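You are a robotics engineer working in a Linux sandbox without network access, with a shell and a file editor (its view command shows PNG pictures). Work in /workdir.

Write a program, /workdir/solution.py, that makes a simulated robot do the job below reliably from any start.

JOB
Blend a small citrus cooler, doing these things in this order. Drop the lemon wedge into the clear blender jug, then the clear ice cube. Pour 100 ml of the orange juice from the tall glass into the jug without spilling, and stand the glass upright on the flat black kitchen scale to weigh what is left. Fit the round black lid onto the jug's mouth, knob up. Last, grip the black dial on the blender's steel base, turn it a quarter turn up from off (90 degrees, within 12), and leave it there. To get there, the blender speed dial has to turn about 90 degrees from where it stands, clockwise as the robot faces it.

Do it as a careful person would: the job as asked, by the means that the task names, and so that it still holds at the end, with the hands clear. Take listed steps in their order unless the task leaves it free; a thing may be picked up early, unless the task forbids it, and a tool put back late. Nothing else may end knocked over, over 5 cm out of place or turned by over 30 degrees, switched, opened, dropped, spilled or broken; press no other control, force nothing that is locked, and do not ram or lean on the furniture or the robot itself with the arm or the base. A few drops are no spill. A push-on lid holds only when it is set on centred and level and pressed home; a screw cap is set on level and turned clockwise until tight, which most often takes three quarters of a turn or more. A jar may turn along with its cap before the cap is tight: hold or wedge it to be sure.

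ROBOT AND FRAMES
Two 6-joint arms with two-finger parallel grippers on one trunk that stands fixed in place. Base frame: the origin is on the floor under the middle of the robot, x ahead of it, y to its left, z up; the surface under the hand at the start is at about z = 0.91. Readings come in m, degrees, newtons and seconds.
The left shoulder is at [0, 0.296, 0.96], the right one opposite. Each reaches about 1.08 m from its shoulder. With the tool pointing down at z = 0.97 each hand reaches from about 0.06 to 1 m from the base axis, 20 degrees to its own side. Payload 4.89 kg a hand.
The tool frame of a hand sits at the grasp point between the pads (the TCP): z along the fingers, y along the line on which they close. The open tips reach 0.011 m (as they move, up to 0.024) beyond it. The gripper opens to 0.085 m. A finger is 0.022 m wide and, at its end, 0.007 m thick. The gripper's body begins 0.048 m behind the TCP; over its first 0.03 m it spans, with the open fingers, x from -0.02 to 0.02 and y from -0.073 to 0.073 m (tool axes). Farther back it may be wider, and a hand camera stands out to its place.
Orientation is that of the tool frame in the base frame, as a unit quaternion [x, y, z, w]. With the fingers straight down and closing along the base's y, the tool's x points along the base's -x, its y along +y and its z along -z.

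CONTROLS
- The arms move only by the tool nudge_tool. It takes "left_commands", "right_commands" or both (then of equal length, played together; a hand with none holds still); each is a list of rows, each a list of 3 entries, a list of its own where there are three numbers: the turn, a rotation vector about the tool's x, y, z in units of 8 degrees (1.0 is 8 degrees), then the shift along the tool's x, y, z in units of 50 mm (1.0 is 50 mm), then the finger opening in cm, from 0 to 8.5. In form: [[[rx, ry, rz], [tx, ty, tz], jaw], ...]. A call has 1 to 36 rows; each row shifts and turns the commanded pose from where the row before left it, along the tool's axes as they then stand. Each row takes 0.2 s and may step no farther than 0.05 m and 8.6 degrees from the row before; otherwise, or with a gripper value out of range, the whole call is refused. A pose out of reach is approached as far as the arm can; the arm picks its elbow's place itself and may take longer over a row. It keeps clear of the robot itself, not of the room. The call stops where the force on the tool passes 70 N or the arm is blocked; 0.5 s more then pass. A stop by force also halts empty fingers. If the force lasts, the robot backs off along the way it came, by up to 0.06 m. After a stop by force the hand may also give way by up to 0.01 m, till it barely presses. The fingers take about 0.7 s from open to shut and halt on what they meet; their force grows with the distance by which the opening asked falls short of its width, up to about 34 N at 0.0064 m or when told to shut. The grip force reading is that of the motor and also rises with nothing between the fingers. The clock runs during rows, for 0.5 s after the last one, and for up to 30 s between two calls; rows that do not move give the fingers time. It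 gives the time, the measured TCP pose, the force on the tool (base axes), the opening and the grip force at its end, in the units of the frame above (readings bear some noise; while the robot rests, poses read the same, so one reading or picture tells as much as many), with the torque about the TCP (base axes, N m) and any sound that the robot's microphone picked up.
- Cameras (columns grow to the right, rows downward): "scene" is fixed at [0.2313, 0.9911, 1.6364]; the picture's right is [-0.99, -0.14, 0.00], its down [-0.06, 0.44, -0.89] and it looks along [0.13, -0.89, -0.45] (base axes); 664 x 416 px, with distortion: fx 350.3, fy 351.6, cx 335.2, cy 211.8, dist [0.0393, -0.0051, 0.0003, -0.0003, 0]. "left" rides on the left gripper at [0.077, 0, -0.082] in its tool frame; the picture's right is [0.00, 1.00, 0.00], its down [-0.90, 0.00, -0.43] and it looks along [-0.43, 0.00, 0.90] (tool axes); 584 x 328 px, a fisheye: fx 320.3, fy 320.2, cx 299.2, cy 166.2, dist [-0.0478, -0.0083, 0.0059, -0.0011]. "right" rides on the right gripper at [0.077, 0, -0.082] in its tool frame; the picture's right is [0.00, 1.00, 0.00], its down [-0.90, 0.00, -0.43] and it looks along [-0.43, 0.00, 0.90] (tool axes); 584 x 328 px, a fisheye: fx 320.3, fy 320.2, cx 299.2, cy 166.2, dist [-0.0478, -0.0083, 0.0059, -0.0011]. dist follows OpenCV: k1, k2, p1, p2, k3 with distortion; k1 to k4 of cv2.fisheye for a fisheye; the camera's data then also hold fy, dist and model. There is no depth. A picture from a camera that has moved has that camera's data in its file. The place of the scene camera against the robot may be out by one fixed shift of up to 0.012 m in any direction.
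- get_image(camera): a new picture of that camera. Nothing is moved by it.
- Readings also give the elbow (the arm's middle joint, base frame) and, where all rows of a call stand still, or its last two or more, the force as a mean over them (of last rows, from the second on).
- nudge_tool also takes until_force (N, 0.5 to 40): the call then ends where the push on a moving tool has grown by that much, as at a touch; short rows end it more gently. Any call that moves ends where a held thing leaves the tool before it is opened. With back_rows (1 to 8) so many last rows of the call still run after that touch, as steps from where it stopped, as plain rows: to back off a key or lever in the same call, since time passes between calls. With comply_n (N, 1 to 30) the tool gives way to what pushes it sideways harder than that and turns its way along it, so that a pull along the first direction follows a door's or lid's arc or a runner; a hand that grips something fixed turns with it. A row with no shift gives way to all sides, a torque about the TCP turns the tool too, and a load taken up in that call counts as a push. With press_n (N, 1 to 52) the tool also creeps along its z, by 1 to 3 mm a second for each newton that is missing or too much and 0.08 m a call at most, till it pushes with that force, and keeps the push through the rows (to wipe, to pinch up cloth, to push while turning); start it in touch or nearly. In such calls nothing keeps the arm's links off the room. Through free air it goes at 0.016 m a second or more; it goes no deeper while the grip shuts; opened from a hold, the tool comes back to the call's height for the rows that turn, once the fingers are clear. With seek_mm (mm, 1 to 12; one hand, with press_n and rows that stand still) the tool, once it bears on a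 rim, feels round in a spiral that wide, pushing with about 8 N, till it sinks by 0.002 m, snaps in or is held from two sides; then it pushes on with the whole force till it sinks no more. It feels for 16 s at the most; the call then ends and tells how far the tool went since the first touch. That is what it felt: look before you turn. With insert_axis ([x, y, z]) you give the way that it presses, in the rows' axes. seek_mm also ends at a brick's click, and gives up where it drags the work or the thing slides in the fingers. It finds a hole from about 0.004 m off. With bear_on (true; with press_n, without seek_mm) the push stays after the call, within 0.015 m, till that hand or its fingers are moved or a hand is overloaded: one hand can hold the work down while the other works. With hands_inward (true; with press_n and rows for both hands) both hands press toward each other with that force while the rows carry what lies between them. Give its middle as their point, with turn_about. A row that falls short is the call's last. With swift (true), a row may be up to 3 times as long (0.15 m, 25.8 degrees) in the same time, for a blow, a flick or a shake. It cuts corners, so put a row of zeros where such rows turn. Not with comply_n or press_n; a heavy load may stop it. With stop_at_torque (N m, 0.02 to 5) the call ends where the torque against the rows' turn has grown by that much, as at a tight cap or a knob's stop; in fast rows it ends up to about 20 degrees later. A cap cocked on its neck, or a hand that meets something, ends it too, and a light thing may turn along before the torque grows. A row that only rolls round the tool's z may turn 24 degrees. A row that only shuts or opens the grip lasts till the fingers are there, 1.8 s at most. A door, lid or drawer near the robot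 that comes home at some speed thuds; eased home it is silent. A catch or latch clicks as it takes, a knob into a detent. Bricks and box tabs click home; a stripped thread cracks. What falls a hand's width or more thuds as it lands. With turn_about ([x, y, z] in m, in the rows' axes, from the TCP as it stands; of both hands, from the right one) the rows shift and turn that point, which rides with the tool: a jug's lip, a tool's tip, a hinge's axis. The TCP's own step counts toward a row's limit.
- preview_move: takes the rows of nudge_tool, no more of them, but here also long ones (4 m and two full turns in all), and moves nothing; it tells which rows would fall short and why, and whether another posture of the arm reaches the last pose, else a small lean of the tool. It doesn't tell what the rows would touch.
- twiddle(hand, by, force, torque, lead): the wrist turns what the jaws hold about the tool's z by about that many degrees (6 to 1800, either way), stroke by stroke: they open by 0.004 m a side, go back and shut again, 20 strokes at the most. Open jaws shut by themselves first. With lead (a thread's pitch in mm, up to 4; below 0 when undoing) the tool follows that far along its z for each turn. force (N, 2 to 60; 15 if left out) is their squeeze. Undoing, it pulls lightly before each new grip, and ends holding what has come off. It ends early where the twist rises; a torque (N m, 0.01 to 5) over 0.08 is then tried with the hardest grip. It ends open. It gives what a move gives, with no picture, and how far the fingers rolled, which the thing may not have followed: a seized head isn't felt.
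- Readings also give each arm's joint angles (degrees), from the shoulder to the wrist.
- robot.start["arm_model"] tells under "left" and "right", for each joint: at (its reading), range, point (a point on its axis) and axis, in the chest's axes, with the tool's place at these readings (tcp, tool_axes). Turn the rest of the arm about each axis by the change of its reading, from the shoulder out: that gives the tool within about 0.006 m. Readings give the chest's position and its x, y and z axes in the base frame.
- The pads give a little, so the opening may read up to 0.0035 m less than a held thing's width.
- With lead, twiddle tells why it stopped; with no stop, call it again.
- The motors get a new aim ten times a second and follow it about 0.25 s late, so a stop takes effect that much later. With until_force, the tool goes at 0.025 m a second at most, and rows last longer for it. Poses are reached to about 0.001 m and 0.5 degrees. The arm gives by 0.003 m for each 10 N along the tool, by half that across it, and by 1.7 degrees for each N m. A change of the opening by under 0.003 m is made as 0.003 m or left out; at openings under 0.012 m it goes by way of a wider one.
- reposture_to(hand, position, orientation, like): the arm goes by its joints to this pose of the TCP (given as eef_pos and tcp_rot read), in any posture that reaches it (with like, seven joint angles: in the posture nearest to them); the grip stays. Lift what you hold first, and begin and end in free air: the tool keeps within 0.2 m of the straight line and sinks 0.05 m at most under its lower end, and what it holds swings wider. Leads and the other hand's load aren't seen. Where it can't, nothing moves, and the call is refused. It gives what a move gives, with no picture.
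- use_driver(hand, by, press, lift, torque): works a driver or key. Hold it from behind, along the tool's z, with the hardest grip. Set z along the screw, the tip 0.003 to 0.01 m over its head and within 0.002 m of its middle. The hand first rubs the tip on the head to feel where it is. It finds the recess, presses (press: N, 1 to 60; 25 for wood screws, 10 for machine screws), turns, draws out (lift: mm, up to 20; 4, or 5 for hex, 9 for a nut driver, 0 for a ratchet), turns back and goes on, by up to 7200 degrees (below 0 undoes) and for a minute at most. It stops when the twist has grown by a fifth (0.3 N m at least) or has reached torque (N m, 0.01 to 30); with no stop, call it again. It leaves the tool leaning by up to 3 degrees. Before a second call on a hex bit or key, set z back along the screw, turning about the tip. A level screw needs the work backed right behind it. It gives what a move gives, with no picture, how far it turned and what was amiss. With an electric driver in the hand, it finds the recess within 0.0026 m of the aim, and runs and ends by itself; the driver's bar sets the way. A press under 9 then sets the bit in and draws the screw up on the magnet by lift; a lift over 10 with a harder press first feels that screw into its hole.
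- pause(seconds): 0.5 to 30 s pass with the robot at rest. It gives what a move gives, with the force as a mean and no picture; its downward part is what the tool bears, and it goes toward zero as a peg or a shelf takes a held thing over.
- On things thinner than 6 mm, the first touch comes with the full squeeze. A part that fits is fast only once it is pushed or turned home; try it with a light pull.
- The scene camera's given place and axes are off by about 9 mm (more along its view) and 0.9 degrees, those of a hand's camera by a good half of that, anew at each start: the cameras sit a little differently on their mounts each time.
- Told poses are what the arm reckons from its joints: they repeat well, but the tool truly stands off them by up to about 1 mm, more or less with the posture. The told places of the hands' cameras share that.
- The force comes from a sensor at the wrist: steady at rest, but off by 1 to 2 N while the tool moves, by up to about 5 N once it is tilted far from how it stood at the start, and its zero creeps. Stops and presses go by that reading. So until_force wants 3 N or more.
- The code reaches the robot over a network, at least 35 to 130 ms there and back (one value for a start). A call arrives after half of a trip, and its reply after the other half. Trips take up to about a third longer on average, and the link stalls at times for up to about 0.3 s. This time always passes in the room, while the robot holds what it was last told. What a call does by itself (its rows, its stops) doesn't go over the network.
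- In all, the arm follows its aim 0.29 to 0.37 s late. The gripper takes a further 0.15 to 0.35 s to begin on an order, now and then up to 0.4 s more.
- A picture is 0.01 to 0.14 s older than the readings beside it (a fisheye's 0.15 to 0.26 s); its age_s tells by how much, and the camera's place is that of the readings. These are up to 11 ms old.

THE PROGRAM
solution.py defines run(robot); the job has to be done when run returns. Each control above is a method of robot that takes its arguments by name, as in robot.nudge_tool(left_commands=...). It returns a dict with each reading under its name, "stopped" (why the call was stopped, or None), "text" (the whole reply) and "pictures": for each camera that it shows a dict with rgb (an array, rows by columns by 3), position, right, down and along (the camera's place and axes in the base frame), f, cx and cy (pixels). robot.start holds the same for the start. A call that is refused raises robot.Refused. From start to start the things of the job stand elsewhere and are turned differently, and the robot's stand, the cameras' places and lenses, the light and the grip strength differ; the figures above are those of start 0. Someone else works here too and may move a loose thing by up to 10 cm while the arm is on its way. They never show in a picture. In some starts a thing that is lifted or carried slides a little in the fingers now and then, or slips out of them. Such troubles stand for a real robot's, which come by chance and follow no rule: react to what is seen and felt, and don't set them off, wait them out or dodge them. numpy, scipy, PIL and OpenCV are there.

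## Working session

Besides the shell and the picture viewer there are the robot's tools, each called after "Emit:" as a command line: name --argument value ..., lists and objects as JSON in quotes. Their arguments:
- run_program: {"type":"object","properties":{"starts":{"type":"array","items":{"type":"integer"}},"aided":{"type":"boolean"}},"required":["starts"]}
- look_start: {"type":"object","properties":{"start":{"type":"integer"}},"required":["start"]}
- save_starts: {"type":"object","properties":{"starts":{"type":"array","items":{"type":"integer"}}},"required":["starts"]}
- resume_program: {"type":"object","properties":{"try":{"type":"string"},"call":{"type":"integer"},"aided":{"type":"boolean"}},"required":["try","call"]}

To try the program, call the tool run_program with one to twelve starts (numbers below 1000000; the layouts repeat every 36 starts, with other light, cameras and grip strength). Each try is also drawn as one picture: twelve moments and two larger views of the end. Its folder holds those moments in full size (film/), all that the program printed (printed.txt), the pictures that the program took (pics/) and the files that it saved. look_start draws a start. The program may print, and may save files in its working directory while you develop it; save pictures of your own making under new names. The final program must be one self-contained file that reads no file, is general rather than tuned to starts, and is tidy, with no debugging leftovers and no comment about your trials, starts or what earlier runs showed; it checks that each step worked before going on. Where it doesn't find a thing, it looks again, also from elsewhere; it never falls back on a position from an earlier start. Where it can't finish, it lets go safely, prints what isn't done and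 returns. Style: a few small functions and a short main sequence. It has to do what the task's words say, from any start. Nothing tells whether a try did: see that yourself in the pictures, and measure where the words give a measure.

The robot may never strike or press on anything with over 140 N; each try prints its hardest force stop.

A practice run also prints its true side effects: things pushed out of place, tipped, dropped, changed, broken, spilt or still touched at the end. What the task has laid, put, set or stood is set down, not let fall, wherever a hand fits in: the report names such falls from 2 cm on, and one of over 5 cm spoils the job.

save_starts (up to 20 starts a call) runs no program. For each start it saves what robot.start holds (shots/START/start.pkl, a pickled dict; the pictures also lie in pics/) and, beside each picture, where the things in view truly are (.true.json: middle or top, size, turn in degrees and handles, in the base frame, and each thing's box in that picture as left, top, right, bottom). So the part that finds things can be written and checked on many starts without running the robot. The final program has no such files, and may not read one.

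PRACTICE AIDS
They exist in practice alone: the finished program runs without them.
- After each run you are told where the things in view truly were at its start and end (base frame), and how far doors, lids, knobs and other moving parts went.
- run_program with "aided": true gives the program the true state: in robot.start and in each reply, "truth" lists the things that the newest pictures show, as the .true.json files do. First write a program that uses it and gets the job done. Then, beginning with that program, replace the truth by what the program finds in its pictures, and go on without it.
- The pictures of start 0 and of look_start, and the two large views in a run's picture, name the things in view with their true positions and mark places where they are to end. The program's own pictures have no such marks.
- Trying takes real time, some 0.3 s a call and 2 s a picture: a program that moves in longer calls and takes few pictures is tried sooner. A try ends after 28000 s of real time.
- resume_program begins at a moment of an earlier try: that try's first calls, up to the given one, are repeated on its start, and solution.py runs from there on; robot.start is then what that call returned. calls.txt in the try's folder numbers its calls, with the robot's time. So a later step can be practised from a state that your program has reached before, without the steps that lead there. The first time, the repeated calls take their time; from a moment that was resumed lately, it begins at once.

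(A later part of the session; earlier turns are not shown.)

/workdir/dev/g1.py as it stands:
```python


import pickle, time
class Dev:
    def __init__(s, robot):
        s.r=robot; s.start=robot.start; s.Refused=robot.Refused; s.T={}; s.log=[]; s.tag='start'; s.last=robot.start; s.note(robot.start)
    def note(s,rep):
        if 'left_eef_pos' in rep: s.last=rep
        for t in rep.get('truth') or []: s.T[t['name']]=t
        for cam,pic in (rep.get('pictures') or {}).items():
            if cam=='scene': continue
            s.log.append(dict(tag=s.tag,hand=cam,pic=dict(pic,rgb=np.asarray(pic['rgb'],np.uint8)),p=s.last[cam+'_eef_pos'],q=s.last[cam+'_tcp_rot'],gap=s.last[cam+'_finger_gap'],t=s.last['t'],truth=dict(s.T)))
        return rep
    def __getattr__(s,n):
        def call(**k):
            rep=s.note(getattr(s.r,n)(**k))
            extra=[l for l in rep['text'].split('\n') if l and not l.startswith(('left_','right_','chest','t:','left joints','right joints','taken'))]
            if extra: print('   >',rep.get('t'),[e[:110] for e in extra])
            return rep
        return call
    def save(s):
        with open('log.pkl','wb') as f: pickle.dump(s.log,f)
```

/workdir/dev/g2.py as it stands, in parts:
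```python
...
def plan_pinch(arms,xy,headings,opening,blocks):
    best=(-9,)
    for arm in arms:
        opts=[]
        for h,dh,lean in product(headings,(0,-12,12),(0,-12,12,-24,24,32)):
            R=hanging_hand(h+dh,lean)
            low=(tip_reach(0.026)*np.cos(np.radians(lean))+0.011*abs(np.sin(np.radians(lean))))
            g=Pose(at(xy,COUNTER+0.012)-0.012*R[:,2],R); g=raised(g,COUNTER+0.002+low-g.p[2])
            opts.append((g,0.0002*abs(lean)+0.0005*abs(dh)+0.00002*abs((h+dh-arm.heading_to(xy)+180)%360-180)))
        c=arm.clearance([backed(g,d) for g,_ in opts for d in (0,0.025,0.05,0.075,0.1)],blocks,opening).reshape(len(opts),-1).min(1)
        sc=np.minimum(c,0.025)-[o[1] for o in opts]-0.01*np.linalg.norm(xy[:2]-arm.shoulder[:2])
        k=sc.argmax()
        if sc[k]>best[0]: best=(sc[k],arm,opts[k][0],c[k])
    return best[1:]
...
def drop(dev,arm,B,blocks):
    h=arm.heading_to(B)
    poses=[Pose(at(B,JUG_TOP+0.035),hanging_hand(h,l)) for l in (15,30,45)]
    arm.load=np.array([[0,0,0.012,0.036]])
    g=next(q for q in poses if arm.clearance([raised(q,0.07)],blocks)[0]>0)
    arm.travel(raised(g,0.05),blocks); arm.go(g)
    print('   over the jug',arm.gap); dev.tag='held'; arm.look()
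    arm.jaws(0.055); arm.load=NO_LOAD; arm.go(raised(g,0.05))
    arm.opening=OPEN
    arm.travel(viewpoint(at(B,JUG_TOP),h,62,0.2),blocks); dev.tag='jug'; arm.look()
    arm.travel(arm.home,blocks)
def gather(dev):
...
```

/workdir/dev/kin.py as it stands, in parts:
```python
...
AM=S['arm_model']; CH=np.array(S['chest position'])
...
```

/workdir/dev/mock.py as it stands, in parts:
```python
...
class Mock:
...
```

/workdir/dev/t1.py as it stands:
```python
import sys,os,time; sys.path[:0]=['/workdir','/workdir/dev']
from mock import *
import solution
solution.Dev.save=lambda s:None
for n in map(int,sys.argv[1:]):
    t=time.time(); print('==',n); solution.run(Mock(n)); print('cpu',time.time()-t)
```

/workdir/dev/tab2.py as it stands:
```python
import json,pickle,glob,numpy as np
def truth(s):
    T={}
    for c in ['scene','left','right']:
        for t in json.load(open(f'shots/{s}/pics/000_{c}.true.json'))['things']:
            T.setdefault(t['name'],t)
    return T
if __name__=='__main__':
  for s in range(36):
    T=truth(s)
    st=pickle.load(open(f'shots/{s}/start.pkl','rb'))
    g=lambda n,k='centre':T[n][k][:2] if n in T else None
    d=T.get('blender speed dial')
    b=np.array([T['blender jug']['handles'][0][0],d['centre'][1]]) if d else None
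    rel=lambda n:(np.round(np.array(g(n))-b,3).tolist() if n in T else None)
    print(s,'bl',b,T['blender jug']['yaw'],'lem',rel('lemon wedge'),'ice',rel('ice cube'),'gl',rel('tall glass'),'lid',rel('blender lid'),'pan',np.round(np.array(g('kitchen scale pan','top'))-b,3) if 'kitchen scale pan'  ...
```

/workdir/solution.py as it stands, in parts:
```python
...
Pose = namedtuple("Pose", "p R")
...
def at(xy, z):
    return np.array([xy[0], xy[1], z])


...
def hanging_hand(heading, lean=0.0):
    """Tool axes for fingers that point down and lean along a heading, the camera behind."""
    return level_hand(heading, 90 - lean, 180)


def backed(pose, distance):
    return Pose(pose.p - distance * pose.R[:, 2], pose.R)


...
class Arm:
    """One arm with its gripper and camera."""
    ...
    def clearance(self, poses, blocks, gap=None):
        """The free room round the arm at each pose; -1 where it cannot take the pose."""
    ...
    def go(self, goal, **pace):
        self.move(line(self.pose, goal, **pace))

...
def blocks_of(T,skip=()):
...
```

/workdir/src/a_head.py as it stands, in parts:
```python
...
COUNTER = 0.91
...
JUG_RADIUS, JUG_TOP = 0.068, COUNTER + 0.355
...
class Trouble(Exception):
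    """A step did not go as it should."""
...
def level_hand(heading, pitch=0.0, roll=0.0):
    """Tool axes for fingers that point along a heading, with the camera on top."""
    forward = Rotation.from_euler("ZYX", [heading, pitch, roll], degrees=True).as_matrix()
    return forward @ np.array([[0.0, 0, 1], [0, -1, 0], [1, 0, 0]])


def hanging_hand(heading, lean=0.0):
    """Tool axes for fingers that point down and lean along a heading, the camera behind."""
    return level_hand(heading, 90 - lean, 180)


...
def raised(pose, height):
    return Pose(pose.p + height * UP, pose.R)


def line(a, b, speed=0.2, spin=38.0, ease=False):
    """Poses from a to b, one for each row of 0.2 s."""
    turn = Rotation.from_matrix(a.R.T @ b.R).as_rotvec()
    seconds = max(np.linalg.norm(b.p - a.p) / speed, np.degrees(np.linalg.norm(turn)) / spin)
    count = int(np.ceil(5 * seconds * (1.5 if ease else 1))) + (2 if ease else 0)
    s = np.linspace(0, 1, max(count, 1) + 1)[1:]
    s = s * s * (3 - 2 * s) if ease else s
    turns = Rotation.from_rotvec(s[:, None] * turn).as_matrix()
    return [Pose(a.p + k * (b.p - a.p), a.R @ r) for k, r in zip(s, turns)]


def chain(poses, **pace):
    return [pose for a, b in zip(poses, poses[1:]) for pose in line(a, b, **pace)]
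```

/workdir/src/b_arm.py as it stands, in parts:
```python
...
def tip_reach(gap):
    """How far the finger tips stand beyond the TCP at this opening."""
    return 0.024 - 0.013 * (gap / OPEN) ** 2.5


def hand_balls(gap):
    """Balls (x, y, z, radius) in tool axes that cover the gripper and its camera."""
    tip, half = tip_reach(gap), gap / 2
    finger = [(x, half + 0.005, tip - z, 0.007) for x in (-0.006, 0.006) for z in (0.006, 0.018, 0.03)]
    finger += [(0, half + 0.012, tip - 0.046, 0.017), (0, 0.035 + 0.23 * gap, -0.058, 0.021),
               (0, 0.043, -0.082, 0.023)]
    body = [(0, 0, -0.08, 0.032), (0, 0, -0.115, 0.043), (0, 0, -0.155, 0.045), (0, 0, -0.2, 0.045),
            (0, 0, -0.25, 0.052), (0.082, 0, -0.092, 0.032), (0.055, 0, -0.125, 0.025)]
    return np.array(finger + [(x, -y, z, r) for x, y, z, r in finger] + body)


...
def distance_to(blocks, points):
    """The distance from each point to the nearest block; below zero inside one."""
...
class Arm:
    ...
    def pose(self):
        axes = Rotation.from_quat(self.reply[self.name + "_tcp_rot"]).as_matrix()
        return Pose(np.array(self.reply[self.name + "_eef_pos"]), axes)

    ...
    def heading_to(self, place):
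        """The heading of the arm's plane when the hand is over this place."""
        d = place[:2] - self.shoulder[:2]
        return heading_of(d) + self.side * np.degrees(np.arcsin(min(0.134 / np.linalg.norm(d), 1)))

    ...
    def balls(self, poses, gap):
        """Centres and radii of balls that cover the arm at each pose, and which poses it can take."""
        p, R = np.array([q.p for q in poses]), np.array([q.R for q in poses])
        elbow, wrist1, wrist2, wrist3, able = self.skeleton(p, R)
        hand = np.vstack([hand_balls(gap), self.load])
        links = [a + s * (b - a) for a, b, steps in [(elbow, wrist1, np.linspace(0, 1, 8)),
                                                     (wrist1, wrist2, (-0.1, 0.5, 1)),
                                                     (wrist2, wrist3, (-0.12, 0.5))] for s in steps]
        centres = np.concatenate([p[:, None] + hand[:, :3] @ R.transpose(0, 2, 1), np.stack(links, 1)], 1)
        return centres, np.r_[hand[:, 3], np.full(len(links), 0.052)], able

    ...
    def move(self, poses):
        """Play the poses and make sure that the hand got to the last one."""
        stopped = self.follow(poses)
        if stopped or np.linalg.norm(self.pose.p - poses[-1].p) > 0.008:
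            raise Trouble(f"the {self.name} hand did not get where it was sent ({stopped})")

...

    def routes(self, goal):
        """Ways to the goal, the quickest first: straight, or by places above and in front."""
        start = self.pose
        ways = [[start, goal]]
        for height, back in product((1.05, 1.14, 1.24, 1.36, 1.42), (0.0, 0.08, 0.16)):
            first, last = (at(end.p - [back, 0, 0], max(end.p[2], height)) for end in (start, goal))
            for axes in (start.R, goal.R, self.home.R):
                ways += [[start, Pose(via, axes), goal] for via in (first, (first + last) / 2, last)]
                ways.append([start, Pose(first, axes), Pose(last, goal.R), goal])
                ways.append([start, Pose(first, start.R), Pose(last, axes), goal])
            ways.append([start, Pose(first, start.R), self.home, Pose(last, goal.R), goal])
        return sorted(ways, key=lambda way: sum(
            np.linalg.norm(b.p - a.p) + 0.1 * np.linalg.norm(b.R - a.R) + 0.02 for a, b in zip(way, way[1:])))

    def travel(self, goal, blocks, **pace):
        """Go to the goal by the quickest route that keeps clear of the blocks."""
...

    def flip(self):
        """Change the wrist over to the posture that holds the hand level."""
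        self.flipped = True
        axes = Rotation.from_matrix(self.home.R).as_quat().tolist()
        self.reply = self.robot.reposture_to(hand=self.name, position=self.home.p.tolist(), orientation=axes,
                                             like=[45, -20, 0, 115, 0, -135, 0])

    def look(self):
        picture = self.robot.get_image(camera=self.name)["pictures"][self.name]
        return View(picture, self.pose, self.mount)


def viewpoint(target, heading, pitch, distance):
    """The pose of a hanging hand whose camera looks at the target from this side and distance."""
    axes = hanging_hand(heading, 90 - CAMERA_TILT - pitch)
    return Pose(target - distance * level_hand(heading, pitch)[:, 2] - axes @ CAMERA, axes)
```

```bash
cd /workdir && python3 dev/tab2.py; python3 -c "
import sys; sys.path.insert(0,'dev')
from tab2 import truth
import json
for s in (13,9):
    T=truth(s)
    for k in ('lemon wedge','ice cube','tall glass','blender jug','blender lid','kitchen scale pan','blender speed dial'): print(s,json.dumps(T[k]))
"; cat dev/f2.py dev/f3.py
```

```text
0 bl [0.55 0.02] -90.0 lem [-0.178, -0.173] ice [-0.162, -0.023] gl [-0.06, -0.17] lid [-0.124, 0.342] pan [-0.004 -0.32 ] Rz 1.4758 1.4747 []
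1 bl [0.6  0.02] -90.0 lem [-0.198, -0.13] ice [-0.165, 0.244] gl [-0.191, -0.211] lid [-0.174, 0.356] pan [-0.004 -0.32 ] Rz 1.4758 1.4756 []
2 bl [0.6  0.07] -90.0 lem [-0.212, -0.268] ice [-0.199, 0.285] gl [-0.14, -0.151] lid [-0.182, 0.069] pan [-0.004 -0.32 ] Rz 1.2296 1.4756 []
3 bl [0.65 0.02] -90.0 lem [-0.147, -0.046] ice [-0.146, 0.052] gl [-0.06, -0.17] lid [-0.141, 0.227] pan [-0.004 -0.32 ] Rz 1.4754 1.4754 []
4 bl [0.65 0.12] -90.0 lem [-0.208, -0.29] ice [-0.137, -0.021] gl [-0.126, -0.148] lid [-0.13, 0.244] pan [-0.004 -0.32 ] Rz 1.2297 1.4755 []
5 bl [0.55 0.02] -90.0 lem [-0.182, -0.106] ice [-0.165, 0.09] gl [-0.06, -0.17] lid [-0.096, 0.229] pan [-0.004 -0.32 ] Rz 1.4752 1.4755 []
6 bl [0.6  0.02] -90.0 lem [-0.158, -0.09] ice [-0.099, 0.269] gl [-0.024, -0.176] lid [-0.12, 0.13] pan [-0.004 -0.32 ] Rz 1.4757 1.4753 []
7 bl [0.6  0.07] -90.0 lem [-0.215, -0.088] ice [-0.119, -0.095] gl [-0.197, -0.215] lid [-0.1, 0.217] pan [-0.004 -0.32 ] Rz 1.4755 1.4761 []
8 bl [0.55 0.07] -90.0 lem [-0.21, -0.082] ice [-0.013, 0.133] gl [-0.09, -0.178] lid [-0.167, 0.2] pan [-0.004 -0.32 ] Rz 1.2294 1.4756 []
9 bl [0.6  0.02] -90.0 lem [0.021, -0.158] ice [-0.176, 0.187] gl [-0.142, -0.073] lid [-0.129, 0.337] pan [-0.004 -0.32 ] Rz 1.4755 1.4757 []
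10 bl [0.65 0.07] -90.0 lem [-0.158, -0.037] ice [-0.225, -0.052] gl [-0.203, -0.215] lid [-0.168, 0.221] pan [-0.004 -0.32 ] Rz 1.4757 1.4759 []
11 bl [0.6  0.12] -90.0 lem [-0.18, -0.161] ice [-0.001, 0.184] gl [-0.016, -0.179] lid [-0.12, 0.13] pan [-0.004 -0.32 ] Rz 1.2299 1.4762 []
12 bl [0.55 0.07] -90.0 lem [-0.204, -0.173] ice [-0.166, -0.013] gl [-0.078, -0.18] lid [-0.117, 0.311] pan [-0.004 -0.32 ] Rz 1.4749 1.476 []
13 bl [0.55 0.12] -90.0 lem [0.054, -0.135] ice [0.001, 0.195] gl [-0.06, -0.17] lid [-0.177, 0.236] pan [-0.004 -0.32 ] Rz 1.4758 1.4763 []
14 bl [0.65 0.07] -90.0 lem [-0.191, -0.217] ice [-0.123, 0.074] gl [-0.068, -0.186] lid [-0.135, 0.298] pan [-0.004 -0.32 ] Rz 1.2297 1.4759 []
15 bl [0.6  0.07] -90.0 lem [-0.202, -0.004] ice [-0.131, -0.091] gl [-0.144, -0.174] lid [-0.054, 0.181] pan [-0.004 -0.32 ] Rz 1.4755 1.4756 []
16 bl [0.6  0.07] -90.0 lem [-0.18, -0.285] ice [-0.172, 0.012] gl [-0.06, -0.17] lid [-0.173, 0.188] pan [-0.004 -0.32 ] Rz 1.4757 1.4752 []
17 bl [0.55 0.07] -90.0 lem [-0.137, -0.126] ice [-0.21, 0.015] gl [-0.06, -0.17] lid [-0.104, 0.227] pan [-0.004 -0.32 ] Rz 1.4757 1.476 []
18 bl [0.6  0.02] -90.0 lem [-0.139, -0.108] ice [-0.224, 0.08] gl [-0.06, -0.17] lid [-0.142, 0.244] pan [-0.004 -0.32 ] Rz 1.4753 1.2297 ['kettle lid', 'kettle switch', 'kettle', 'enamel mug', 'kettle base']
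19 bl [0.6  0.07] -90.0 lem [-0.164, -0.036] ice [0.024, 0.113] gl [-0.031, -0.176] lid [-0.115, 0.257] pan [-0.004 -0.32 ] Rz 1.23 1.4758 []
20 bl [0.6  0.12] -90.0 lem [-0.144, -0.122] ice [-0.161, 0.244] gl [-0.06, -0.17] lid [-0.12, 0.13] pan [-0.004 -0.32 ] Rz 1.2296 1.476 []
21 bl [0.65 0.12] -90.0 lem [-0.201, -0.154] ice [-0.17, -0.067] gl [-0.019, -0.183] lid [-0.112, 0.238] pan [-0.004 -0.32 ] Rz 1.2297 1.4757 []
22 bl [0.6  0.02] -90.0 lem [-0.148, -0.155] ice [-0.204, 0.231] gl [-0.039, -0.17] lid [-0.093, 0.173] pan [-0.004 -0.32 ] Rz 1.4756 1.4756 []
23 bl [0.65 0.07] -90.0 lem [-0.162, -0.078] ice [-0.146, -0.15] gl [-0.042, -0.177] lid [-0.134, 0.203] pan [-0.004 -0.32 ] Rz 1.2298 1.4761 []
24 bl [0.55 0.02] -90.0 lem [-0.165, -0.271] ice [-0.2, 0.238] gl [-0.06, -0.17] lid [-0.08, 0.224] pan [-0.004 -0.32 ] Rz 1.2292 1.476 ['blender cord', 'blender plug']
25 bl [0.6  0.07] -90.0 lem [-0.217, -0.073] ice [-0.226, 0.048] gl [-0.044, -0.178] lid [-0.096, 0.264] pan [-0.004 -0.32 ] Rz 1.4756 1.476 []
26 bl [0.65 0.12] -90.0 lem [-0.159, -0.113] ice [-0.183, -0.18] gl [-0.058, -0.182] lid [-0.096, 0.216] pan [-0.004 -0.32 ] Rz 1.4752 1.476 []
27 bl [0.6  0.07] -90.0 lem [-0.194, -0.063] ice [-0.114, -0.069] gl [-0.144, -0.155] lid [-0.142, 0.25] pan [-0.004 -0.32 ] Rz 1.2305 1.4757 []
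28 bl [0.6  0.07] -90.0 lem [-0.208, -0.279] ice [-0.206, -0.156] gl [-0.06, -0.17] lid [-0.16, 0.352] pan [-0.004 -0.32 ] Rz 1.4754 1.4756 []
29 bl [0.6  0.07] -90.0 lem [-0.193, -0.247] ice [-0.124, -0.015] gl [-0.06, -0.17] lid [-0.15, 0.287] pan [-0.004 -0.32 ] Rz 1.4755 1.4757 []
30 bl [0.6  0.07] -90.0 lem [-0.198, -0.273] ice [-0.219, -0.155] gl [-0.134, -0.07] lid [-0.091, 0.192] pan [-0.004 -0.32 ] Rz 1.4754 1.4755 []
31 bl [0.65 0.07] -90.0 lem [-0.231, -0.358] ice [-0.227, -0.127] gl [-0.151, -0.135] lid [-0.099, 0.316] pan [-0.004 -0.32 ] Rz 1.2288 1.4757 []
32 bl [0.6  0.07] -90.0 lem [-0.181, -0.053] ice [-0.141, 0.271] gl [-0.016, -0.183] lid [-0.023, 0.185] pan [-0.004 -0.32 ] Rz 1.2295 1.4753 []
33 bl [0.55 0.07] -90.0 lem [-0.175, -0.026] ice [-0.166, -0.139] gl [-0.192, -0.219] lid [-0.157, 0.23] pan [-0.004 -0.32 ] Rz 1.2297 1.4759 []
34 bl [0.55 0.07] -90.0 lem [-0.203, -0.051] ice [-0.13, -0.03] gl [-0.027, -0.184] lid [-0.096, 0.255] pan [-0.004 -0.32 ] Rz 1.4758 1.4757 []
35 bl [0.55 0.02] -90.0 lem [-0.186, -0.041] ice [-0.207, -0.1] gl [-0.031, -0.18] lid [-0.153, 0.287] pan [-0.004 -0.32 ] Rz 1.2294 1.4756 ['blender cord', 'blender plug']
13 {"name": "lemon wedge", "centre": [0.604, -0.015, 0.918], "corners": [[0.61, 0.015, 0.911], [0.595, 0.021, 0.911], [0.592, -0.049, 0.911], [0.607, -0.045, 0.911]], "top_z": 0.935, "box": [438, 289, 461, 311]}
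13 {"name": "ice cube", "centre": [0.551, 0.315, 0.922], "size": [0.025, 0.025, 0.025], "yaw": -149.0, "tilt": 0, "foot_top_z": [0.91, 0.935], "box": [357, 240, 365, 251]}
13 {"name": "tall glass", "centre": [0.49, -0.05, 0.985], "size": [0.064, 0.062, 0.15], "yaw": -90.0, "tilt": 0, "foot_top_z": [0.91, 1.06], "box": [401, 249, 436, 329]}
13 {"name": "blender jug", "centre": [0.55, 0.095, 1.163], "size": [0.19, 0.136, 0.205], "yaw": -90.0, "tilt": 0, "foot_top_z": [1.06, 1.265], "handles": [[0.55, 0.012, 1.187]], "box": [374, 129, 438, 231]}
13 {"name": "blender lid", "centre": [0.373, 0.356, 0.929], "size": [0.148, 0.144, 0.039], "yaw": -7.0, "tilt": 0, "foot_top_z": [0.91, 0.949], "handles": [[0.373, 0.356, 0.943]], "box": [270, 238, 325, 266]}
13 {"name": "kitchen scale pan", "top": [0.546, -0.2, 0.928], "size": [0.146, 0.14], "yaw": -90.0}
13 {"name": "blender speed dial", "centre": [0.457, 0.12, 0.995], "handles": [[0.458, 0.12, 0.995]], "moves": "turns", "axis": [1.0, 0.0, -0.06], "pivot": [0.469, 0.12, 0.994], "now": 0.0, "shut_open": [0.0, 120.0], "box": [359, 247, 373, 263]}
9 {"name": "lemon wedge", "centre": [0.621, -0.138, 0.918], "corners": [[0.648, -0.124, 0.911], [0.644, -0.109, 0.911], [0.586, -0.149, 0.911], [0.599, -0.159, 0.911]], "top_z": 0.935, "box": [328, 234, 334, 240]}
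9 {"name": "ice cube", "centre": [0.424, 0.207, 0.922], "size": [0.025, 0.025, 0.025], "yaw": 68.0, "tilt": 0, "foot_top_z": [0.91, 0.935], "box": [313, 300, 325, 313]}
9 {"name": "tall glass", "centre": [0.458, -0.053, 0.985], "size": [0.064, 0.062, 0.15], "yaw": -139.0, "tilt": 0, "foot_top_z": [0.91, 1.06], "box": [342, 220, 361, 267]}
9 {"name": "blender jug", "centre": [0.6, -0.005, 1.163], "size": [0.19, 0.136, 0.205], "yaw": -90.0, "tilt": 0, "foot_top_z": [1.06, 1.265], "handles": [[0.6, -0.088, 1.187]], "box": [279, 158, 324, 231]}
9 {"name": "blender lid", "centre": [0.471, 0.357, 0.929], "size": [0.148, 0.144, 0.039], "yaw": -55.0, "tilt": 0, "foot_top_z": [0.91, 0.949], "handles": [[0.471, 0.357, 0.943]], "box": [245, 312, 302, 356]}
9 {"name": "kitchen scale pan", "top": [0.596, -0.3, 0.928], "size": [0.146, 0.14], "yaw": -90.0}
9 {"name": "blender speed dial", "centre": [0.507, 0.02, 0.995], "handles": [[0.508, 0.02, 0.995]], "moves": "turns", "axis": [1.0, 0.0, -0.06], "pivot": [0.519, 0.02, 0.994], "now": 0.0, "shut_open": [0.0, 120.0], "box": [323, 242, 333, 253]}
import sys;sys.path.insert(0,'dev')
from cam import *; from mont import mont; from tab2 import truth
from scipy.spatial.transform import Rotation as Rot
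from scipy.optimize import least_squares
from scipy.ndimage import map_coordinates
c=load('shots/0/pics/000_scene.png')
for uv in [(511,130),(497,300),(524,130),(500,130),(476,65),(545,70),(510,52),(510,97)]:
    d=rays(c,np.array([uv],float))[0]; print(uv,c['position']+d*(-c['position'][1]/d[1]))
def shade(c,s=0.8): return cv2.GaussianBlur(np.log(c['rgb'].astype(np.float32).mean(2)+12),(0,0),s)
def samp(im,uv): return map_coordinates(im,[uv[...,1],uv[...,0]],order=1,mode='nearest')
def poly(corners,step):
    out=[]
    for a,b in zip(corners,np.roll(corners,-1,0)):
        n=max(2,int(np.linalg.norm(b-a)/step)); t=((np.arange(n)+1)/(n+1))[:,None]
        out.append(np.stack([a+(b-a)*t,a+(b-a)*(t+0.01)],1))
    return np.concatenate(out)
def strips(d):
    x,y0,y1,z0,z1=d
    return np.concatenate([poly(np.array([[x,a,z0],[x,a,z1],[x,b,z1],[x,b,z0]]),0.0012) for a,b in((y0,y1),(-y1,-y0))])
def proj(c,seg):
    uv=project(c,seg); t=uv[...,1,:]-uv[...,0,:]; t/=np.linalg.norm(t,axis=-1,keepdims=True)+1e-12
    return uv[...,0,:],np.stack([t[...,1],-t[...,0]],-1)
def edges(im,uv,n,w,sg):
    o=np.arange(-w,w+.01,0.25); pr=samp(im,uv[:,None]+n[:,None]*(o[:,None]+.5))-samp(im,uv[:,None]+n[:,None]*(o[:,None]-.5))
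    pr=pr*sg if sg else np.abs(pr); k=pr.argmax(1); 
    return uv+n*o[k][:,None],(pr.max(1)>0.02)&(k>0)&(k<len(o)-1)
D=[0.011,0.0441,0.0496,-0.0265,0.011]
data=[]
for s in range(36):
    st=pickle.load(open(f'shots/{s}/start.pkl','rb'))
    for h in('left','right'):
        c=dict(st['pictures'][h]); p=np.array(st[h+'_eef_pos']); R=Rot.from_quat(st[h+'_tcp_rot']).as_matrix()
        t=dict(c,position=np.array([0.077,0,-0.082]),right=np.array([0,1.,0]),down=np.array([-0.9026,0,-0.4305]),along=np.array([-0.4305,0,0.9026]))
        im=np.sqrt(np.exp(shade(c)))/6
        g=np.arange(-0.014,0.0141,0.001); G=np.stack(np.meshgrid(g,g,g),-1).reshape(-1,3)
        S=strips(D)[::2]
        uv,n=proj(t,S[None]-G[:,None,None])
        sc=np.tanh((samp(im,uv-1.5*n)-samp(im,uv+1.5*n))/0.3).mean(1)
        off=G[sc.argmax()]
        DD=np.array(D)
        for it,w in enumerate([4,3,2]):
            uv,n=proj(t,strips(D)-off) if it==0 else proj(t,f(x))
            e,ok=edges(np.exp(shade(c))/100,uv,n,w,-1)
            def f(x): return Rot.from_rotvec(-x[3:6]).apply((strips(D)-x[:3]-t['position']).reshape(-1,3)).reshape(-1,2,3)+t['position']
            r=least_squares(lambda x:np.r_[((project(t,f(x)[:,0])-e)*n).sum(1)[ok],x[3:]/0.005],np.r_[off,0,0,0],loss='soft_l1',f_scale=0.3,x_scale=0.001); x=r.x
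        data.append((s,h,t,e,n,ok,x))
        print(s,h,round(sc.max(),2),round(sc.min(),2),np.round(x[:3]*1000,1),np.round(np.degrees(x[3:]),2),ok.mean().round(2),np.median(np.abs(r.fun)).round(2))
X=np.array([d[-1] for d in data]); print(X.mean(0),X.std(0))
pickle.dump(data,open('dev/fing.pkl','wb'))
exec(open('dev/f2.py').read().split("D=[0.011")[0].split("def shade")[0].split("c=load")[0])
exec("def shade"+open('dev/f2.py').read().split("D=[0.011")[0].split("def shade")[1])
data=pickle.load(open('dev/fing.pkl','rb'))
D0=np.array([0.011,0.0441,0.0496,-0.0265,0.011]); S0=strips(D0)
def st(D):
    S=S0.copy(); a=np.abs(S[...,1]); S[...,1]=np.sign(S[...,1])*(D[0]+(a-D0[1])/(D0[2]-D0[1])*(D[1]-D[0])); S[...,2]=D[2]+(S[...,2]-D0[3])/(D0[4]-D0[3])*(0.011-D[2]); return S
def res(v):
    out=[]; S=st(v[:3])
    for k,(s,h,t,e,n,ok,x) in enumerate(data):
        x=v[3+6*k:9+6*k]
        P=Rot.from_rotvec(-x[3:6]).apply(S[:,0]-x[:3]-t['position'])+t['position']
        out.append(((project(t,P)-e)*n).sum(1)[ok]*0.5); out.append(x[3:]/0.005); out.append(x[:3]/0.005)
    return np.concatenate(out)
from scipy.sparse import lil_matrix
v=np.r_[D0[1:4],np.concatenate([d[-1] for d in data])]
m=len(res(v)); J=lil_matrix((m,len(v))); J[:,:3]=1; i=0
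for k,d in enumerate(data):
    n=d[5].sum()+6; J[i:i+n,3+6*k:9+6*k]=1; i+=n
r=least_squares(res,v,jac_sparsity=J,loss='soft_l1',f_scale=0.2,x_scale=0.001)
X=r.x[3:].reshape(-1,6); print(r.x[:3],X.mean(0)*1000,X.std(0)*1000,np.median(np.abs(r.fun))*2)
```

View /workdir/start0/pics/000_scene.png

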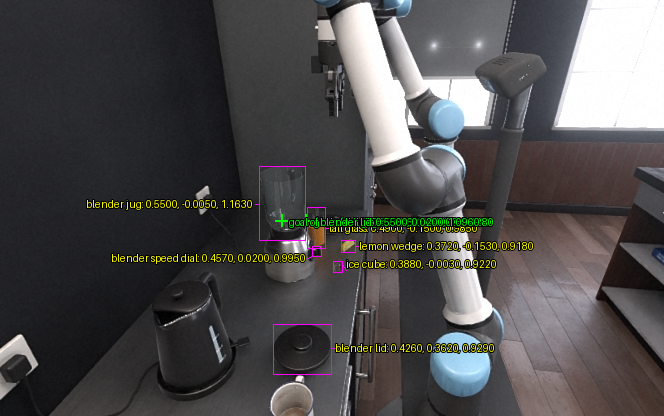

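```bash
cd /workdir && cat > dev/t2.py <<'EOF'
import sys,os,time; sys.path[:0]=['/workdir','/workdir/dev']
from mock import *
from solution import *
np.set_printoptions(precision=3,suppress=True,linewidth=200)
m=Mock(13); L,Rr=Arm(m,'left'),Arm(m,'right'); L.other,Rr.other=Rr,L
L.go(L.home)
B,bl=blocks_of(m.T); P=np.array(m.T['lemon wedge']['centre'])
for h in (-120,-105,-90,-75,-60,60,75,90,105,120):
    row=[]
    for lean in (-36,-24,-12,0,12,24,36):
        best=(-9,)
        for side in (-20,-10,0,10,20):
            R=hanging_hand(h,lean)@Rotation.from_euler('x',side,degrees=True).as_matrix()
            g=Pose(at(P,0.935),R)
            c=Rr.clearance([backed(g,d) for d in (0,0.03,0.06,0.09)],bl,0.05).min()
            best=max(best,(round(c,3),side))
        row.append('%6.3f/%3d'%best)
    print(h,*row)
print(AM['right']['range'],AM['left']['range'])
EOF
python3 dev/t2.py
```

```text
-120 -0.032/  0 -0.015/  0 -0.001/  0  0.003/ 10  0.010/ 20 -0.015/ 10 -0.095/-10
-105 -0.033/-10 -0.021/-10 -0.012/ 10 -0.006/ 20  0.001/ 20 -0.034/ 10 -0.091/  0
-90 -0.040/-20 -0.023/-10 -0.017/ 10 -0.018/ 20 -0.026/ 20 -0.058/ 10 -0.105/  0
-75 -0.048/ 20 -0.024/-20 -0.024/ 20 -0.040/ 20 -0.052/ 20 -0.059/ 20 -0.092/-20
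-60 -0.024/ 20 -0.014/ 20 -0.022/-20 -0.038/-20 -0.050/-20 -0.057/-20 -0.060/-20
60 -0.095/ 10 -0.015/-10  0.010/-20  0.003/-10  0.002/  0 -0.015/  0 -0.032/  0
75 -0.091/  0 -0.034/-10  0.003/-20  0.008/-10 -0.003/  0 -0.021/ 10 -0.033/ 10
90 -0.090/ 20 -0.058/-10 -0.014/-20  0.007/-20 -0.004/  0 -0.023/ 10 -0.040/ 20
105 -0.058/ 20 -0.038/ 20 -0.033/-20 -0.004/-20 -0.003/ 10 -0.024/ 20 -0.048/-20
120 -0.038/ 20 -0.022/ 20 -0.029/ 20 -0.014/ 10  0.010/-20 -0.007/-20 -0.024/-20
[[-170.0, 170.0], [-95.0, 112.0], [0.0, 0.0], [2.0, 164.0], [-66.0, 273.0], [-170.0, 170.0], [-175.0, 175.0]] [[-170.0, 170.0], [-95.0, 112.0], [0.0, 0.0], [2.0, 164.0], [-66.0, 273.0], [-170.0, 170.0], [-175.0, 175.0]]
```

```bash
cd /workdir && cat >> dev/t2.py <<'EOF'
for h,lean in ((90,24),(90,12),(75,24),(-90,-24),(-90,-12)):
    g=Pose(at(P,0.935),hanging_hand(h,lean))
    for d in (0,0.09):
        c,r,able=Rr.balls([backed(g,d)],0.05)
        D=np.array([distance_to([b],c)[0]-r for b in bl]); i,j=np.unravel_index(D.argmin(),D.shape)
        print(h,lean,d,able,'block',i,np.array(bl[i]),'ball',j,len(r),c[0,j],D.min())
EOF
python3 dev/t2.py | tail -10
```

```text
90 24 0 [ True] block 9 [ 0.8   -0.88   0.497  0.5    0.     0.     3.   ] ball 26 38 [ 0.274 -0.354  1.318] -0.012440722820409554
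90 24 0.09 [ True] block 9 [ 0.8   -0.88   0.497  0.5    0.     0.     3.   ] ball 27 38 [ 0.284 -0.364  1.326] -0.02673985627352804
90 12 0 [ True] block 9 [ 0.8   -0.88   0.497  0.5    0.     0.     3.   ] ball 26 38 [ 0.28  -0.334  1.316] -0.00019221620853328986
90 12 0.09 [ True] block 9 [ 0.8   -0.88   0.497  0.5    0.     0.     3.   ] ball 27 38 [ 0.3   -0.332  1.328] -0.0042060180654996185
75 24 0 [ True] block 9 [ 0.8   -0.88   0.497  0.5    0.     0.     3.   ] ball 27 38 [ 0.306 -0.338  1.289] -0.009715169882172532
75 24 0.09 [ True] block 9 [ 0.8   -0.88   0.497  0.5    0.     0.     3.   ] ball 28 38 [ 0.31  -0.35   1.305] -0.022219926412723696
-90 -24 0 [ True] block 9 [ 0.8   -0.88   0.497  0.5    0.     0.     3.   ] ball 26 38 [ 0.274 -0.354  1.318] -0.012440722820409554
-90 -24 0.09 [ True] block 9 [ 0.8   -0.88   0.497  0.5    0.     0.     3.   ] ball 27 38 [ 0.284 -0.364  1.326] -0.02673985627352804
-90 -12 0 [ True] block 0 [0.55  0.12  0.    0.    0.087 0.    1.06 ] ball 23 38 [0.604 0.046 1.042] -0.02745693507341046
-90 -12 0.09 [ True] block 9 [ 0.8   -0.88   0.497  0.5    0.     0.     3.   ] ball 27 38 [ 0.3   -0.332  1.328] -0.0042060180654996185
```

```bash
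cd /workdir && python3 - <<'EOF'
import re
s=open('src/b_arm.py').read()
s=s.replace("(0, 0, -0.25, 0.052), (0.082","(0, 0, -0.26, 0.044), (0.082")
s=s.replace("""[(elbow, wrist1, np.linspace(0, 1, 8)),
                                                     (wrist1, wrist2, (-0.1, 0.5, 1)),
                                                     (wrist2, wrist3, (-0.12, 0.5))]""","""[(elbow, wrist1, np.linspace(0, 0.9, 10)),
                                                     (wrist1, wrist2, (-0.15, 0.25, 0.65)),
                                                     (wrist2, wrist3, (-0.2, 0.25, 0.65))]""")
s=s.replace("np.full(len(links), 0.052)","np.full(len(links), 0.044)")
open('src/b_arm.py','w').write(s)
s=open('src/a_head.py').read()
s=s.replace('''def hanging_hand(heading, lean=0.0):
    """Tool axes for fingers that point down and lean along a heading, the camera behind."""
    return level_hand(heading, 90 - lean, 180)''','''def hanging_hand(heading, lean=0.0, cant=0.0):
    """Tool axes for fingers that point down, the camera behind; they lean along the heading and cant across it."""
    return level_hand(heading, 90 - lean, 180) @ Rotation.from_euler("x", cant, degrees=True).as_matrix()''')
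open('src/a_head.py','w').write(s)
s=open('dev/g2.py').read()
s=s.replace("""        for h,dh,lean in product(headings,(0,-12,12),(0,-12,12,-24,24,32)):
            R=hanging_hand(h+dh,lean)
            low=(tip_reach(0.026)*np.cos(np.radians(lean))+0.011*abs(np.sin(np.radians(lean))))
            g=Pose(at(xy,COUNTER+0.012)-0.012*R[:,2],R); g=raised(g,COUNTER+0.002+low-g.p[2])
            opts.append((g,0.0002*abs(lean)+0.0005*abs(dh)+0.00002*abs((h+dh-arm.heading_to(xy)+180)%360-180)))""","""        for h,dh,lean,cant in product(headings,(0,-10,10,-20,20),(0,-12,12,-24,24,32),(0,-10,10)):
            R=hanging_hand(h+dh,lean,cant)
            low=abs(R[2])@[0.011,0.02,tip_reach(0.026)]
            g=Pose(at(xy,COUNTER+0.012)-0.012*R[:,2],R); g=raised(g,COUNTER+0.002+low-g.p[2])
            opts.append((g,0.00015*abs(lean)+0.00002*dh*dh+0.0005*abs(cant)+0.00002*abs((h+dh-arm.heading_to(xy)+180)%360-180)))""")
s=s.replace("""    arm.travel(viewpoint(at(B,JUG_TOP),h,62,0.2),blocks); dev.tag='jug'; arm.look()
    arm.travel(arm.home,blocks)""","""    dev.tag='dropped'; arm.look()
    arm.travel(arm.home,blocks); arm.look()""")
open('dev/g2.py','w').write(s)
EOF
cat src/a_head.py src/b_arm.py src/c_view.py dev/g1.py dev/g2.py > solution.py; time python3 dev/t1.py 13 9 19 11 8 2>&1 | cut -c1-200
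```

```text
== 13
search 0.27 -10 50 0.33
search 0.16 -40 50 0.33
search 0.04 -15 50 0.33
search -0.06 0 50 0.33
search -0.18 -15 50 0.33
   view (30, 58, 0.32) 4.16
   view (30, 58, 0.32) 4.76
lemon wedge right clear 0.012 [ 0.606 -0.015  0.938] [-0.17  0.04 -0.98] [-0.22 -0.98 -0.  ] 19.399999999999977
TROUBLE there is no clear way for the right hand
cpu 1.2800543308258057
== 9
search 0.27 -10 50 0.33
search 0.16 -40 50 0.33
search 0.04 -15 50 0.33
search -0.06 0 50 0.33
search -0.18 -15 50 0.33
   view (15, 45, 0.2) 0.82
   view (60, 58, 0.2) 0.9
lemon wedge right clear 0.027 [ 0.617 -0.141  0.938] [ 0.33  0.23 -0.91] [-0.75 -0.52 -0.41] 20.99999999999997
   hit False gap 0.03 [ 0.61698203 -0.14077101  0.93778464] [0.0, 0.0, 0.0]
   lifted 0.03
   over the jug 0.03
   after [0.621, -0.138, 0.918] 36.4
   view (-15, 58, 0.2) 0.65
   view (-60, 58, 0.2) 0.76
ice cube left clear 0.034 [0.424 0.207 0.935] [ 0. -0. -1.] [-0.93  0.37 -0.  ] 40.80000000000005
   hit False gap 0.03 [0.424      0.207      0.93532729] [0.0, 0.0, 0.0]
   lifted 0.03
   over the jug 0.03
   after [0.424, 0.207, 0.922] 56.60000000000018
glass 10 [-1.    -1.     0.018  0.024  0.031  0.039  0.048  0.056  0.047]
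lid -30 [0.007 0.007 0.017 0.036 0.053 0.048 0.049 0.054 0.063]
   gap 0.0515
   touch False [ 0.    0.   -0.01]
   lid {'name': 'blender lid', 'centre': [0.471, 0.357, 0.929], 'size': [0.148, 0.144, 0.039], 'yaw': -55.0, 'tilt': 0, 'foot_top_z': [0.91, 0.949], 'handles': [[0.471, 0.357, 0.943]], 'box': [245, 31
end 95.60000000000035
cpu 3.2122533321380615
== 19
search 0.27 -10 50 0.33
search 0.16 -40 50 0.33
search 0.04 -15 50 0.33
search -0.06 0 50 0.33
search -0.18 -15 50 0.33
   view (-15, 58, 0.2) 0.65
   view (30, 58, 0.2) 0.8
lemon wedge right clear 0.028 [0.436 0.034 0.935] [ 0.  0. -1.] [-0.91 -0.42 -0.  ] 20.399999999999974
   hit False gap 0.03 [0.436      0.034      0.93532729] [0.0, 0.0, 0.0]
   lifted 0.03
   over the jug 0.03
   after [0.436, 0.034, 0.918] 35.199999999999996
   view (-75, 58, 0.2) 0.81
   view (-30, 45, 0.25) 0.88
ice cube left clear 0.015 [0.624 0.188 0.938] [-0.03 -0.41 -0.91] [ 0.06  0.91 -0.41] 40.60000000000006
   hit False gap 0.03 [0.62434047 0.18786895 0.93778464] [0.0, 0.0, 0.0]
   lifted 0.03
   over the jug 0.03
   after [0.624, 0.183, 0.922] 58.00000000000021
glass 0 [-1.     0.016  0.025  0.029  0.022  0.011 -0.004 -0.041 -0.044]
lid -15 [0.073 0.072 0.083 0.089 0.096 0.106 0.114 0.124 0.12 ]
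   gap 0.0515
   touch False [ 0.    0.   -0.01]
   lid {'name': 'blender lid', 'centre': [0.485, 0.327, 0.929], 'size': [0.148, 0.144, 0.039], 'yaw': 7.0, 'tilt': 0, 'foot_top_z': [0.91, 0.949], 'handles': [[0.485, 0.327, 0.943]], 'box': [257, 334,
end 96.00000000000037
cpu 3.1974282264709473
== 11
search 0.27 -10 50 0.33
search 0.16 -40 50 0.33
search 0.04 -15 50 0.33
search -0.06 0 50 0.33
search -0.18 -15 50 0.33
   view (-15, 58, 0.2) 0.65
   view (-60, 58, 0.2) 0.76
lemon wedge left clear 0.053 [ 0.42  -0.041  0.935] [ 0. -0. -1.] [-0.71  0.71 -0.  ] 21.19999999999997
   hit False gap 0.03 [ 0.42       -0.041       0.93532729] [0.0, 0.0, 0.0]
   lifted 0.03
   over the jug 0.03
   after [0.42, -0.041, 0.918] 36.2
   view (-15, 58, 0.2) 0.65
   view (-60, 58, 0.2) 0.76
ice cube left clear 0.035 [0.599 0.304 0.935] [ 0.  0. -1.] [-0.83 -0.56 -0.  ] 40.800000000000054
   hit False gap 0.03 [0.599      0.304      0.93532729] [0.0, 0.0, 0.0]
   lifted 0.03
   over the jug 0.03
   after [0.599, 0.304, 0.922] 58.20000000000021
glass 0 [-1.     0.012  0.022  0.029  0.019  0.01  -0.018 -0.044 -0.044]
lid -15 [0.051 0.06  0.071 0.077 0.067 0.057 0.046 0.034 0.024]
   gap 0.0515
   touch False [ 0.    0.   -0.01]
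   lid {'name': 'blender lid', 'centre': [0.48, 0.25, 0.929], 'size': [0.148, 0.144, 0.039], 'yaw': -90.0, 'tilt': 0, 'foot_top_z': [0.91, 0.949], 'handles': [[0.48, 0.25, 0.943]], 'box': [279, 328, 3
end 96.40000000000036
cpu 3.4517173767089844
== 8
search 0.27 -10 50 0.33
search 0.16 -40 50 0.33
search 0.04 -15 50 0.33
search -0.06 0 50 0.33
search -0.18 -15 50 0.33
   view (-15, 58, 0.2) 0.65
   view (-60, 58, 0.2) 0.76
lemon wedge right clear 0.065 [ 0.34  -0.012  0.935] [ 0.  0. -1.] [-0.97 -0.24 -0.  ] 19.999999999999975
   hit False gap 0.03 [ 0.34       -0.012       0.93532729] [0.0, 0.0, 0.0]
   lifted 0.03
   over the jug 0.03
   after [0.34, -0.012, 0.918] 36.2
   view (-45, 58, 0.2) 0.71
   view (-90, 58, 0.2) 0.86
ice cube left clear 0.02 [0.535 0.205 0.937] [ 0.13 -0.17 -0.98] [-0.59  0.78 -0.21] 40.800000000000054
   hit False gap 0.03 [0.53549851 0.20499255 0.93710456] [0.0, 0.0, 0.0]
   lifted 0.03
   over the jug 0.03
   after [0.537, 0.203, 0.922] 56.20000000000018
glass 0 [-1.    -1.     0.034  0.032  0.029  0.029  0.018 -1.    -1.   ]
lid -30 [0.124 0.132 0.148 0.158 0.147 0.138 0.126 0.114 0.105]
   gap 0.0515
   touch False [ 0.    0.   -0.01]
   lid {'name': 'blender lid', 'centre': [0.383, 0.27, 0.929], 'size': [0.148, 0.144, 0.039], 'yaw': 180.0, 'tilt': 0, 'foot_top_z': [0.91, 0.949], 'handles': [[0.383, 0.27, 0.943]], 'box': [266, 340,
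end 93.60000000000034
cpu 3.2373106479644775
real	0m14.795s
user	0m14.373s
sys	0m0.529s
```

```bash
cd /workdir && python3 - <<'EOF'
s=open('src/b_arm.py').read()
a=s.index("    def routes(self, goal):"); b=s.index("    def flip(self):")
s=s[:a]+'''    def waypoints(self, goal):
        """Poses that a route to the goal may pass: behind and above its ends, and strewn between them."""
        ends = [self.pose, goal, self.home]
        poses = ends + [step(end, d) for end in ends[:2] for step in (backed, raised) for d in (0.03, 0.08, 0.16)]
        rng = np.random.default_rng(0)
        for _ in range(200):
            a, b = (ends[i] for i in rng.choice(3, 2, replace=False))
            place = a.p + rng.random() * (b.p - a.p) + rng.uniform([-0.14, -0.1, -0.03], [0.05, 0.1, 0.16])
            poses.append(Pose(place, between(a, b, np.clip(rng.uniform(-0.5, 1.5, 1), 0, 1))[0].R))
        return poses

    def route(self, goal, blocks, margin):
        """The shortest way over the waypoints that keeps the margin from the blocks, or None."""
        gap, nodes = max(self.gap, self.opening), self.waypoints(goal)
        ends = list(zip(nodes[:2], self.clearance(nodes[:2], blocks, gap)))

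        def clear(poses):
            points = np.array([pose.p for pose in poses])
            near = [max(room, -0.03) + 0.15 * np.linalg.norm(points - end.p, axis=1) for end, room in ends]
            return self.clearance(poses, blocks, gap) > np.minimum(np.minimum(*near), margin) - 0.003

        nodes = nodes[:2] + [node for node, free in zip(nodes[2:], clear(nodes[2:])) if free]
        p, R = np.array([q.p for q in nodes]), np.array([q.R.ravel() for q in nodes])
        cost, passed = cdist(p, p) + 0.1 * cdist(R, R) + 0.03, set()
        for _ in range(1500):
            before, way = dijkstra(cost, indices=1, return_predecessors=True)[1], [0]
            while way[-1] != 1 and before[0] >= 0:
                way.append(before[way[-1]])
            for i, j in zip(way, way[1:]):
                if (i, j) not in passed and not clear(line(nodes[i], nodes[j], speed=0.07, spin=20)).all():
                    cost[i, j] = cost[j, i] = np.inf
                    break
                passed.add((i, j))
            else:
                return [nodes[i] for i in way] if len(way) > 1 else None
        return None

    def travel(self, goal, blocks, **pace):
        """Go to the goal by a route that keeps clear of the blocks."""
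        for margin in (0.03, 0.012):
            way = self.route(goal, blocks, margin)
            if way:
                return self.move(chain(way, **pace))
        raise Trouble(f"there is no clear way for the {self.name} hand")

'''+s[b:]
open('src/b_arm.py','w').write(s)
s=open('src/a_head.py').read()
a=s.index("def line(a, b"); b=s.index("def chain(")
s=s[:a]+'''def between(a, b, shares):
    """Poses at these shares of the way from a to b."""
    turn = Rotation.from_matrix(a.R.T @ b.R).as_rotvec()
    turns = Rotation.from_rotvec(shares[:, None] * turn).as_matrix()
    return [Pose(a.p + k * (b.p - a.p), a.R @ r) for k, r in zip(shares, turns)]


def line(a, b, speed=0.2, spin=38.0, ease=False):
    """Poses from a to b, one for each row of 0.2 s."""
    angle = np.degrees(Rotation.from_matrix(a.R.T @ b.R).magnitude())
    seconds = max(np.linalg.norm(b.p - a.p) / speed, angle / spin)
    count = int(np.ceil(5 * seconds * (1.5 if ease else 1))) + (2 if ease else 0)
    s = np.linspace(0, 1, max(count, 1) + 1)[1:]
    return between(a, b, s * s * (3 - 2 * s) if ease else s)


'''+s[b:]
s=s.replace("from scipy.spatial.transform","from scipy.sparse.csgraph import dijkstra\nfrom scipy.spatial.distance import cdist\nfrom scipy.spatial.transform")
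open('src/a_head.py','w').write(s)
EOF
cat src/a_head.py src/b_arm.py src/c_view.py dev/g1.py dev/g2.py > solution.py; time python3 dev/t1.py $(seq 0 35) > dev/mock.txt 2>&1; grep -E "==|TROUBLE|LIMIT|clear|cpu|no view|Error" dev/mock.txt | cut -c1-120 | awk '/^==/{printf "\n%s ",$2;next} /clear /{printf "%s %s %s | ",$1,$3,$5;next} {printf "%s | ",$0}' | cut -c1-220
```

```text
0 lemon right 0.027 | ice right 0.04 | cpu 3.8779473304748535 | 
1 lemon right 0.011 | ice left 0.029 | cpu 3.901371717453003 | 
2 lemon right 0.027 | ice left 0.099 | cpu 4.352400541305542 | 
3 lemon right 0.037 | ice left 0.041 | TROUBLE is clear | cpu 4.410954475402832 | 
4 lemon right 0.026 | ice left 0.029 | cpu 4.280294418334961 | 
5 lemon right 0.047 | ice left 0.041 | cpu 3.977243185043335 | 
6 lemon right 0.028 | ice left 0.03 | cpu 4.357792615890503 | 
7 lemon left 0.03 | ice left 0.027 | cpu 4.093560218811035 | 
8 lemon right 0.065 | ice left 0.02 | cpu 4.328296899795532 | 
9 lemon right 0.027 | ice left 0.034 | cpu 4.114849090576172 | 
10 lemon left 0.021 | ice left 0.064 | TROUBLE is clear | cpu 4.061487197875977 | 
11 lemon left 0.053 | ice left 0.035 | cpu 4.211305141448975 | 
12 lemon right 0.05 | ice right 0.037 | cpu 3.7969608306884766 | 
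13 lemon right 0.012 | TROUBLE is clear | cpu 3.812408447265625 | 
14 lemon right 0.05 | ice left 0.033 | TROUBLE is clear | cpu 3.914381742477417 | 
15 lemon left 0.054 | ice left 0.016 | cpu 4.197318077087402 | 
16 lemon right 0.009 | ice left 0.028 | cpu 4.234950065612793 | 
17 lemon right 0.016 | ice left 0.062 | cpu 3.9194467067718506 | 
18 lemon right 0.027 | ice left 0.061 | cpu 3.942927360534668 | 
19 lemon right 0.028 | ice left 0.015 | cpu 4.455455303192139 | 
20 lemon right 0.026 | ice left 0.027 | cpu 4.320842266082764 | 
21 lemon left 0.045 | ice right 0.048 | cpu 4.20704460144043 | 
22 lemon right 0.034 | ice left 0.03 | cpu 4.051848411560059 | 
23 lemon right 0.016 | ice left 0.027 | TROUBLE is clear | cpu 4.14751672744751 | 
24 lemon right -0.007 | ice left 0.023 | cpu 3.9228148460388184 | 
25 lemon left 0.056 | ice left 0.08 | cpu 4.004015684127808 | 
26 lemon left 0.029 | ice right 0.031 | cpu 4.198811292648315 | 
27 lemon right 0.027 | ice right -0.0 | cpu 4.118911027908325 | 
28 lemon right 0.045 | ice right 0.056 | cpu 3.686607837677002 | 
29 lemon right 0.032 | ice left 0.025 | cpu 3.970564603805542 | 
30 lemon right 0.025 | ice right 0.044 | cpu 4.029259204864502 | 
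31 lemon right 0.041 | ice left 0.024 | TROUBLE is clear | cpu 4.181302309036255 | 
32 lemon left 0.024 | ice left 0.048 | cpu 4.289003610610962 | 
33 lemon left 0.032 | ice left 0.019 | cpu 4.231991767883301 | 
34 lemon left 0.02 | ice right 0.028 | cpu 4.022403001785278 | 
35 lemon right 0.011 | ice right 0.094 | cpu 4.012050151824951 | 
real	2m28.146s
user	2m23.569s
sys	0m3.867s
```

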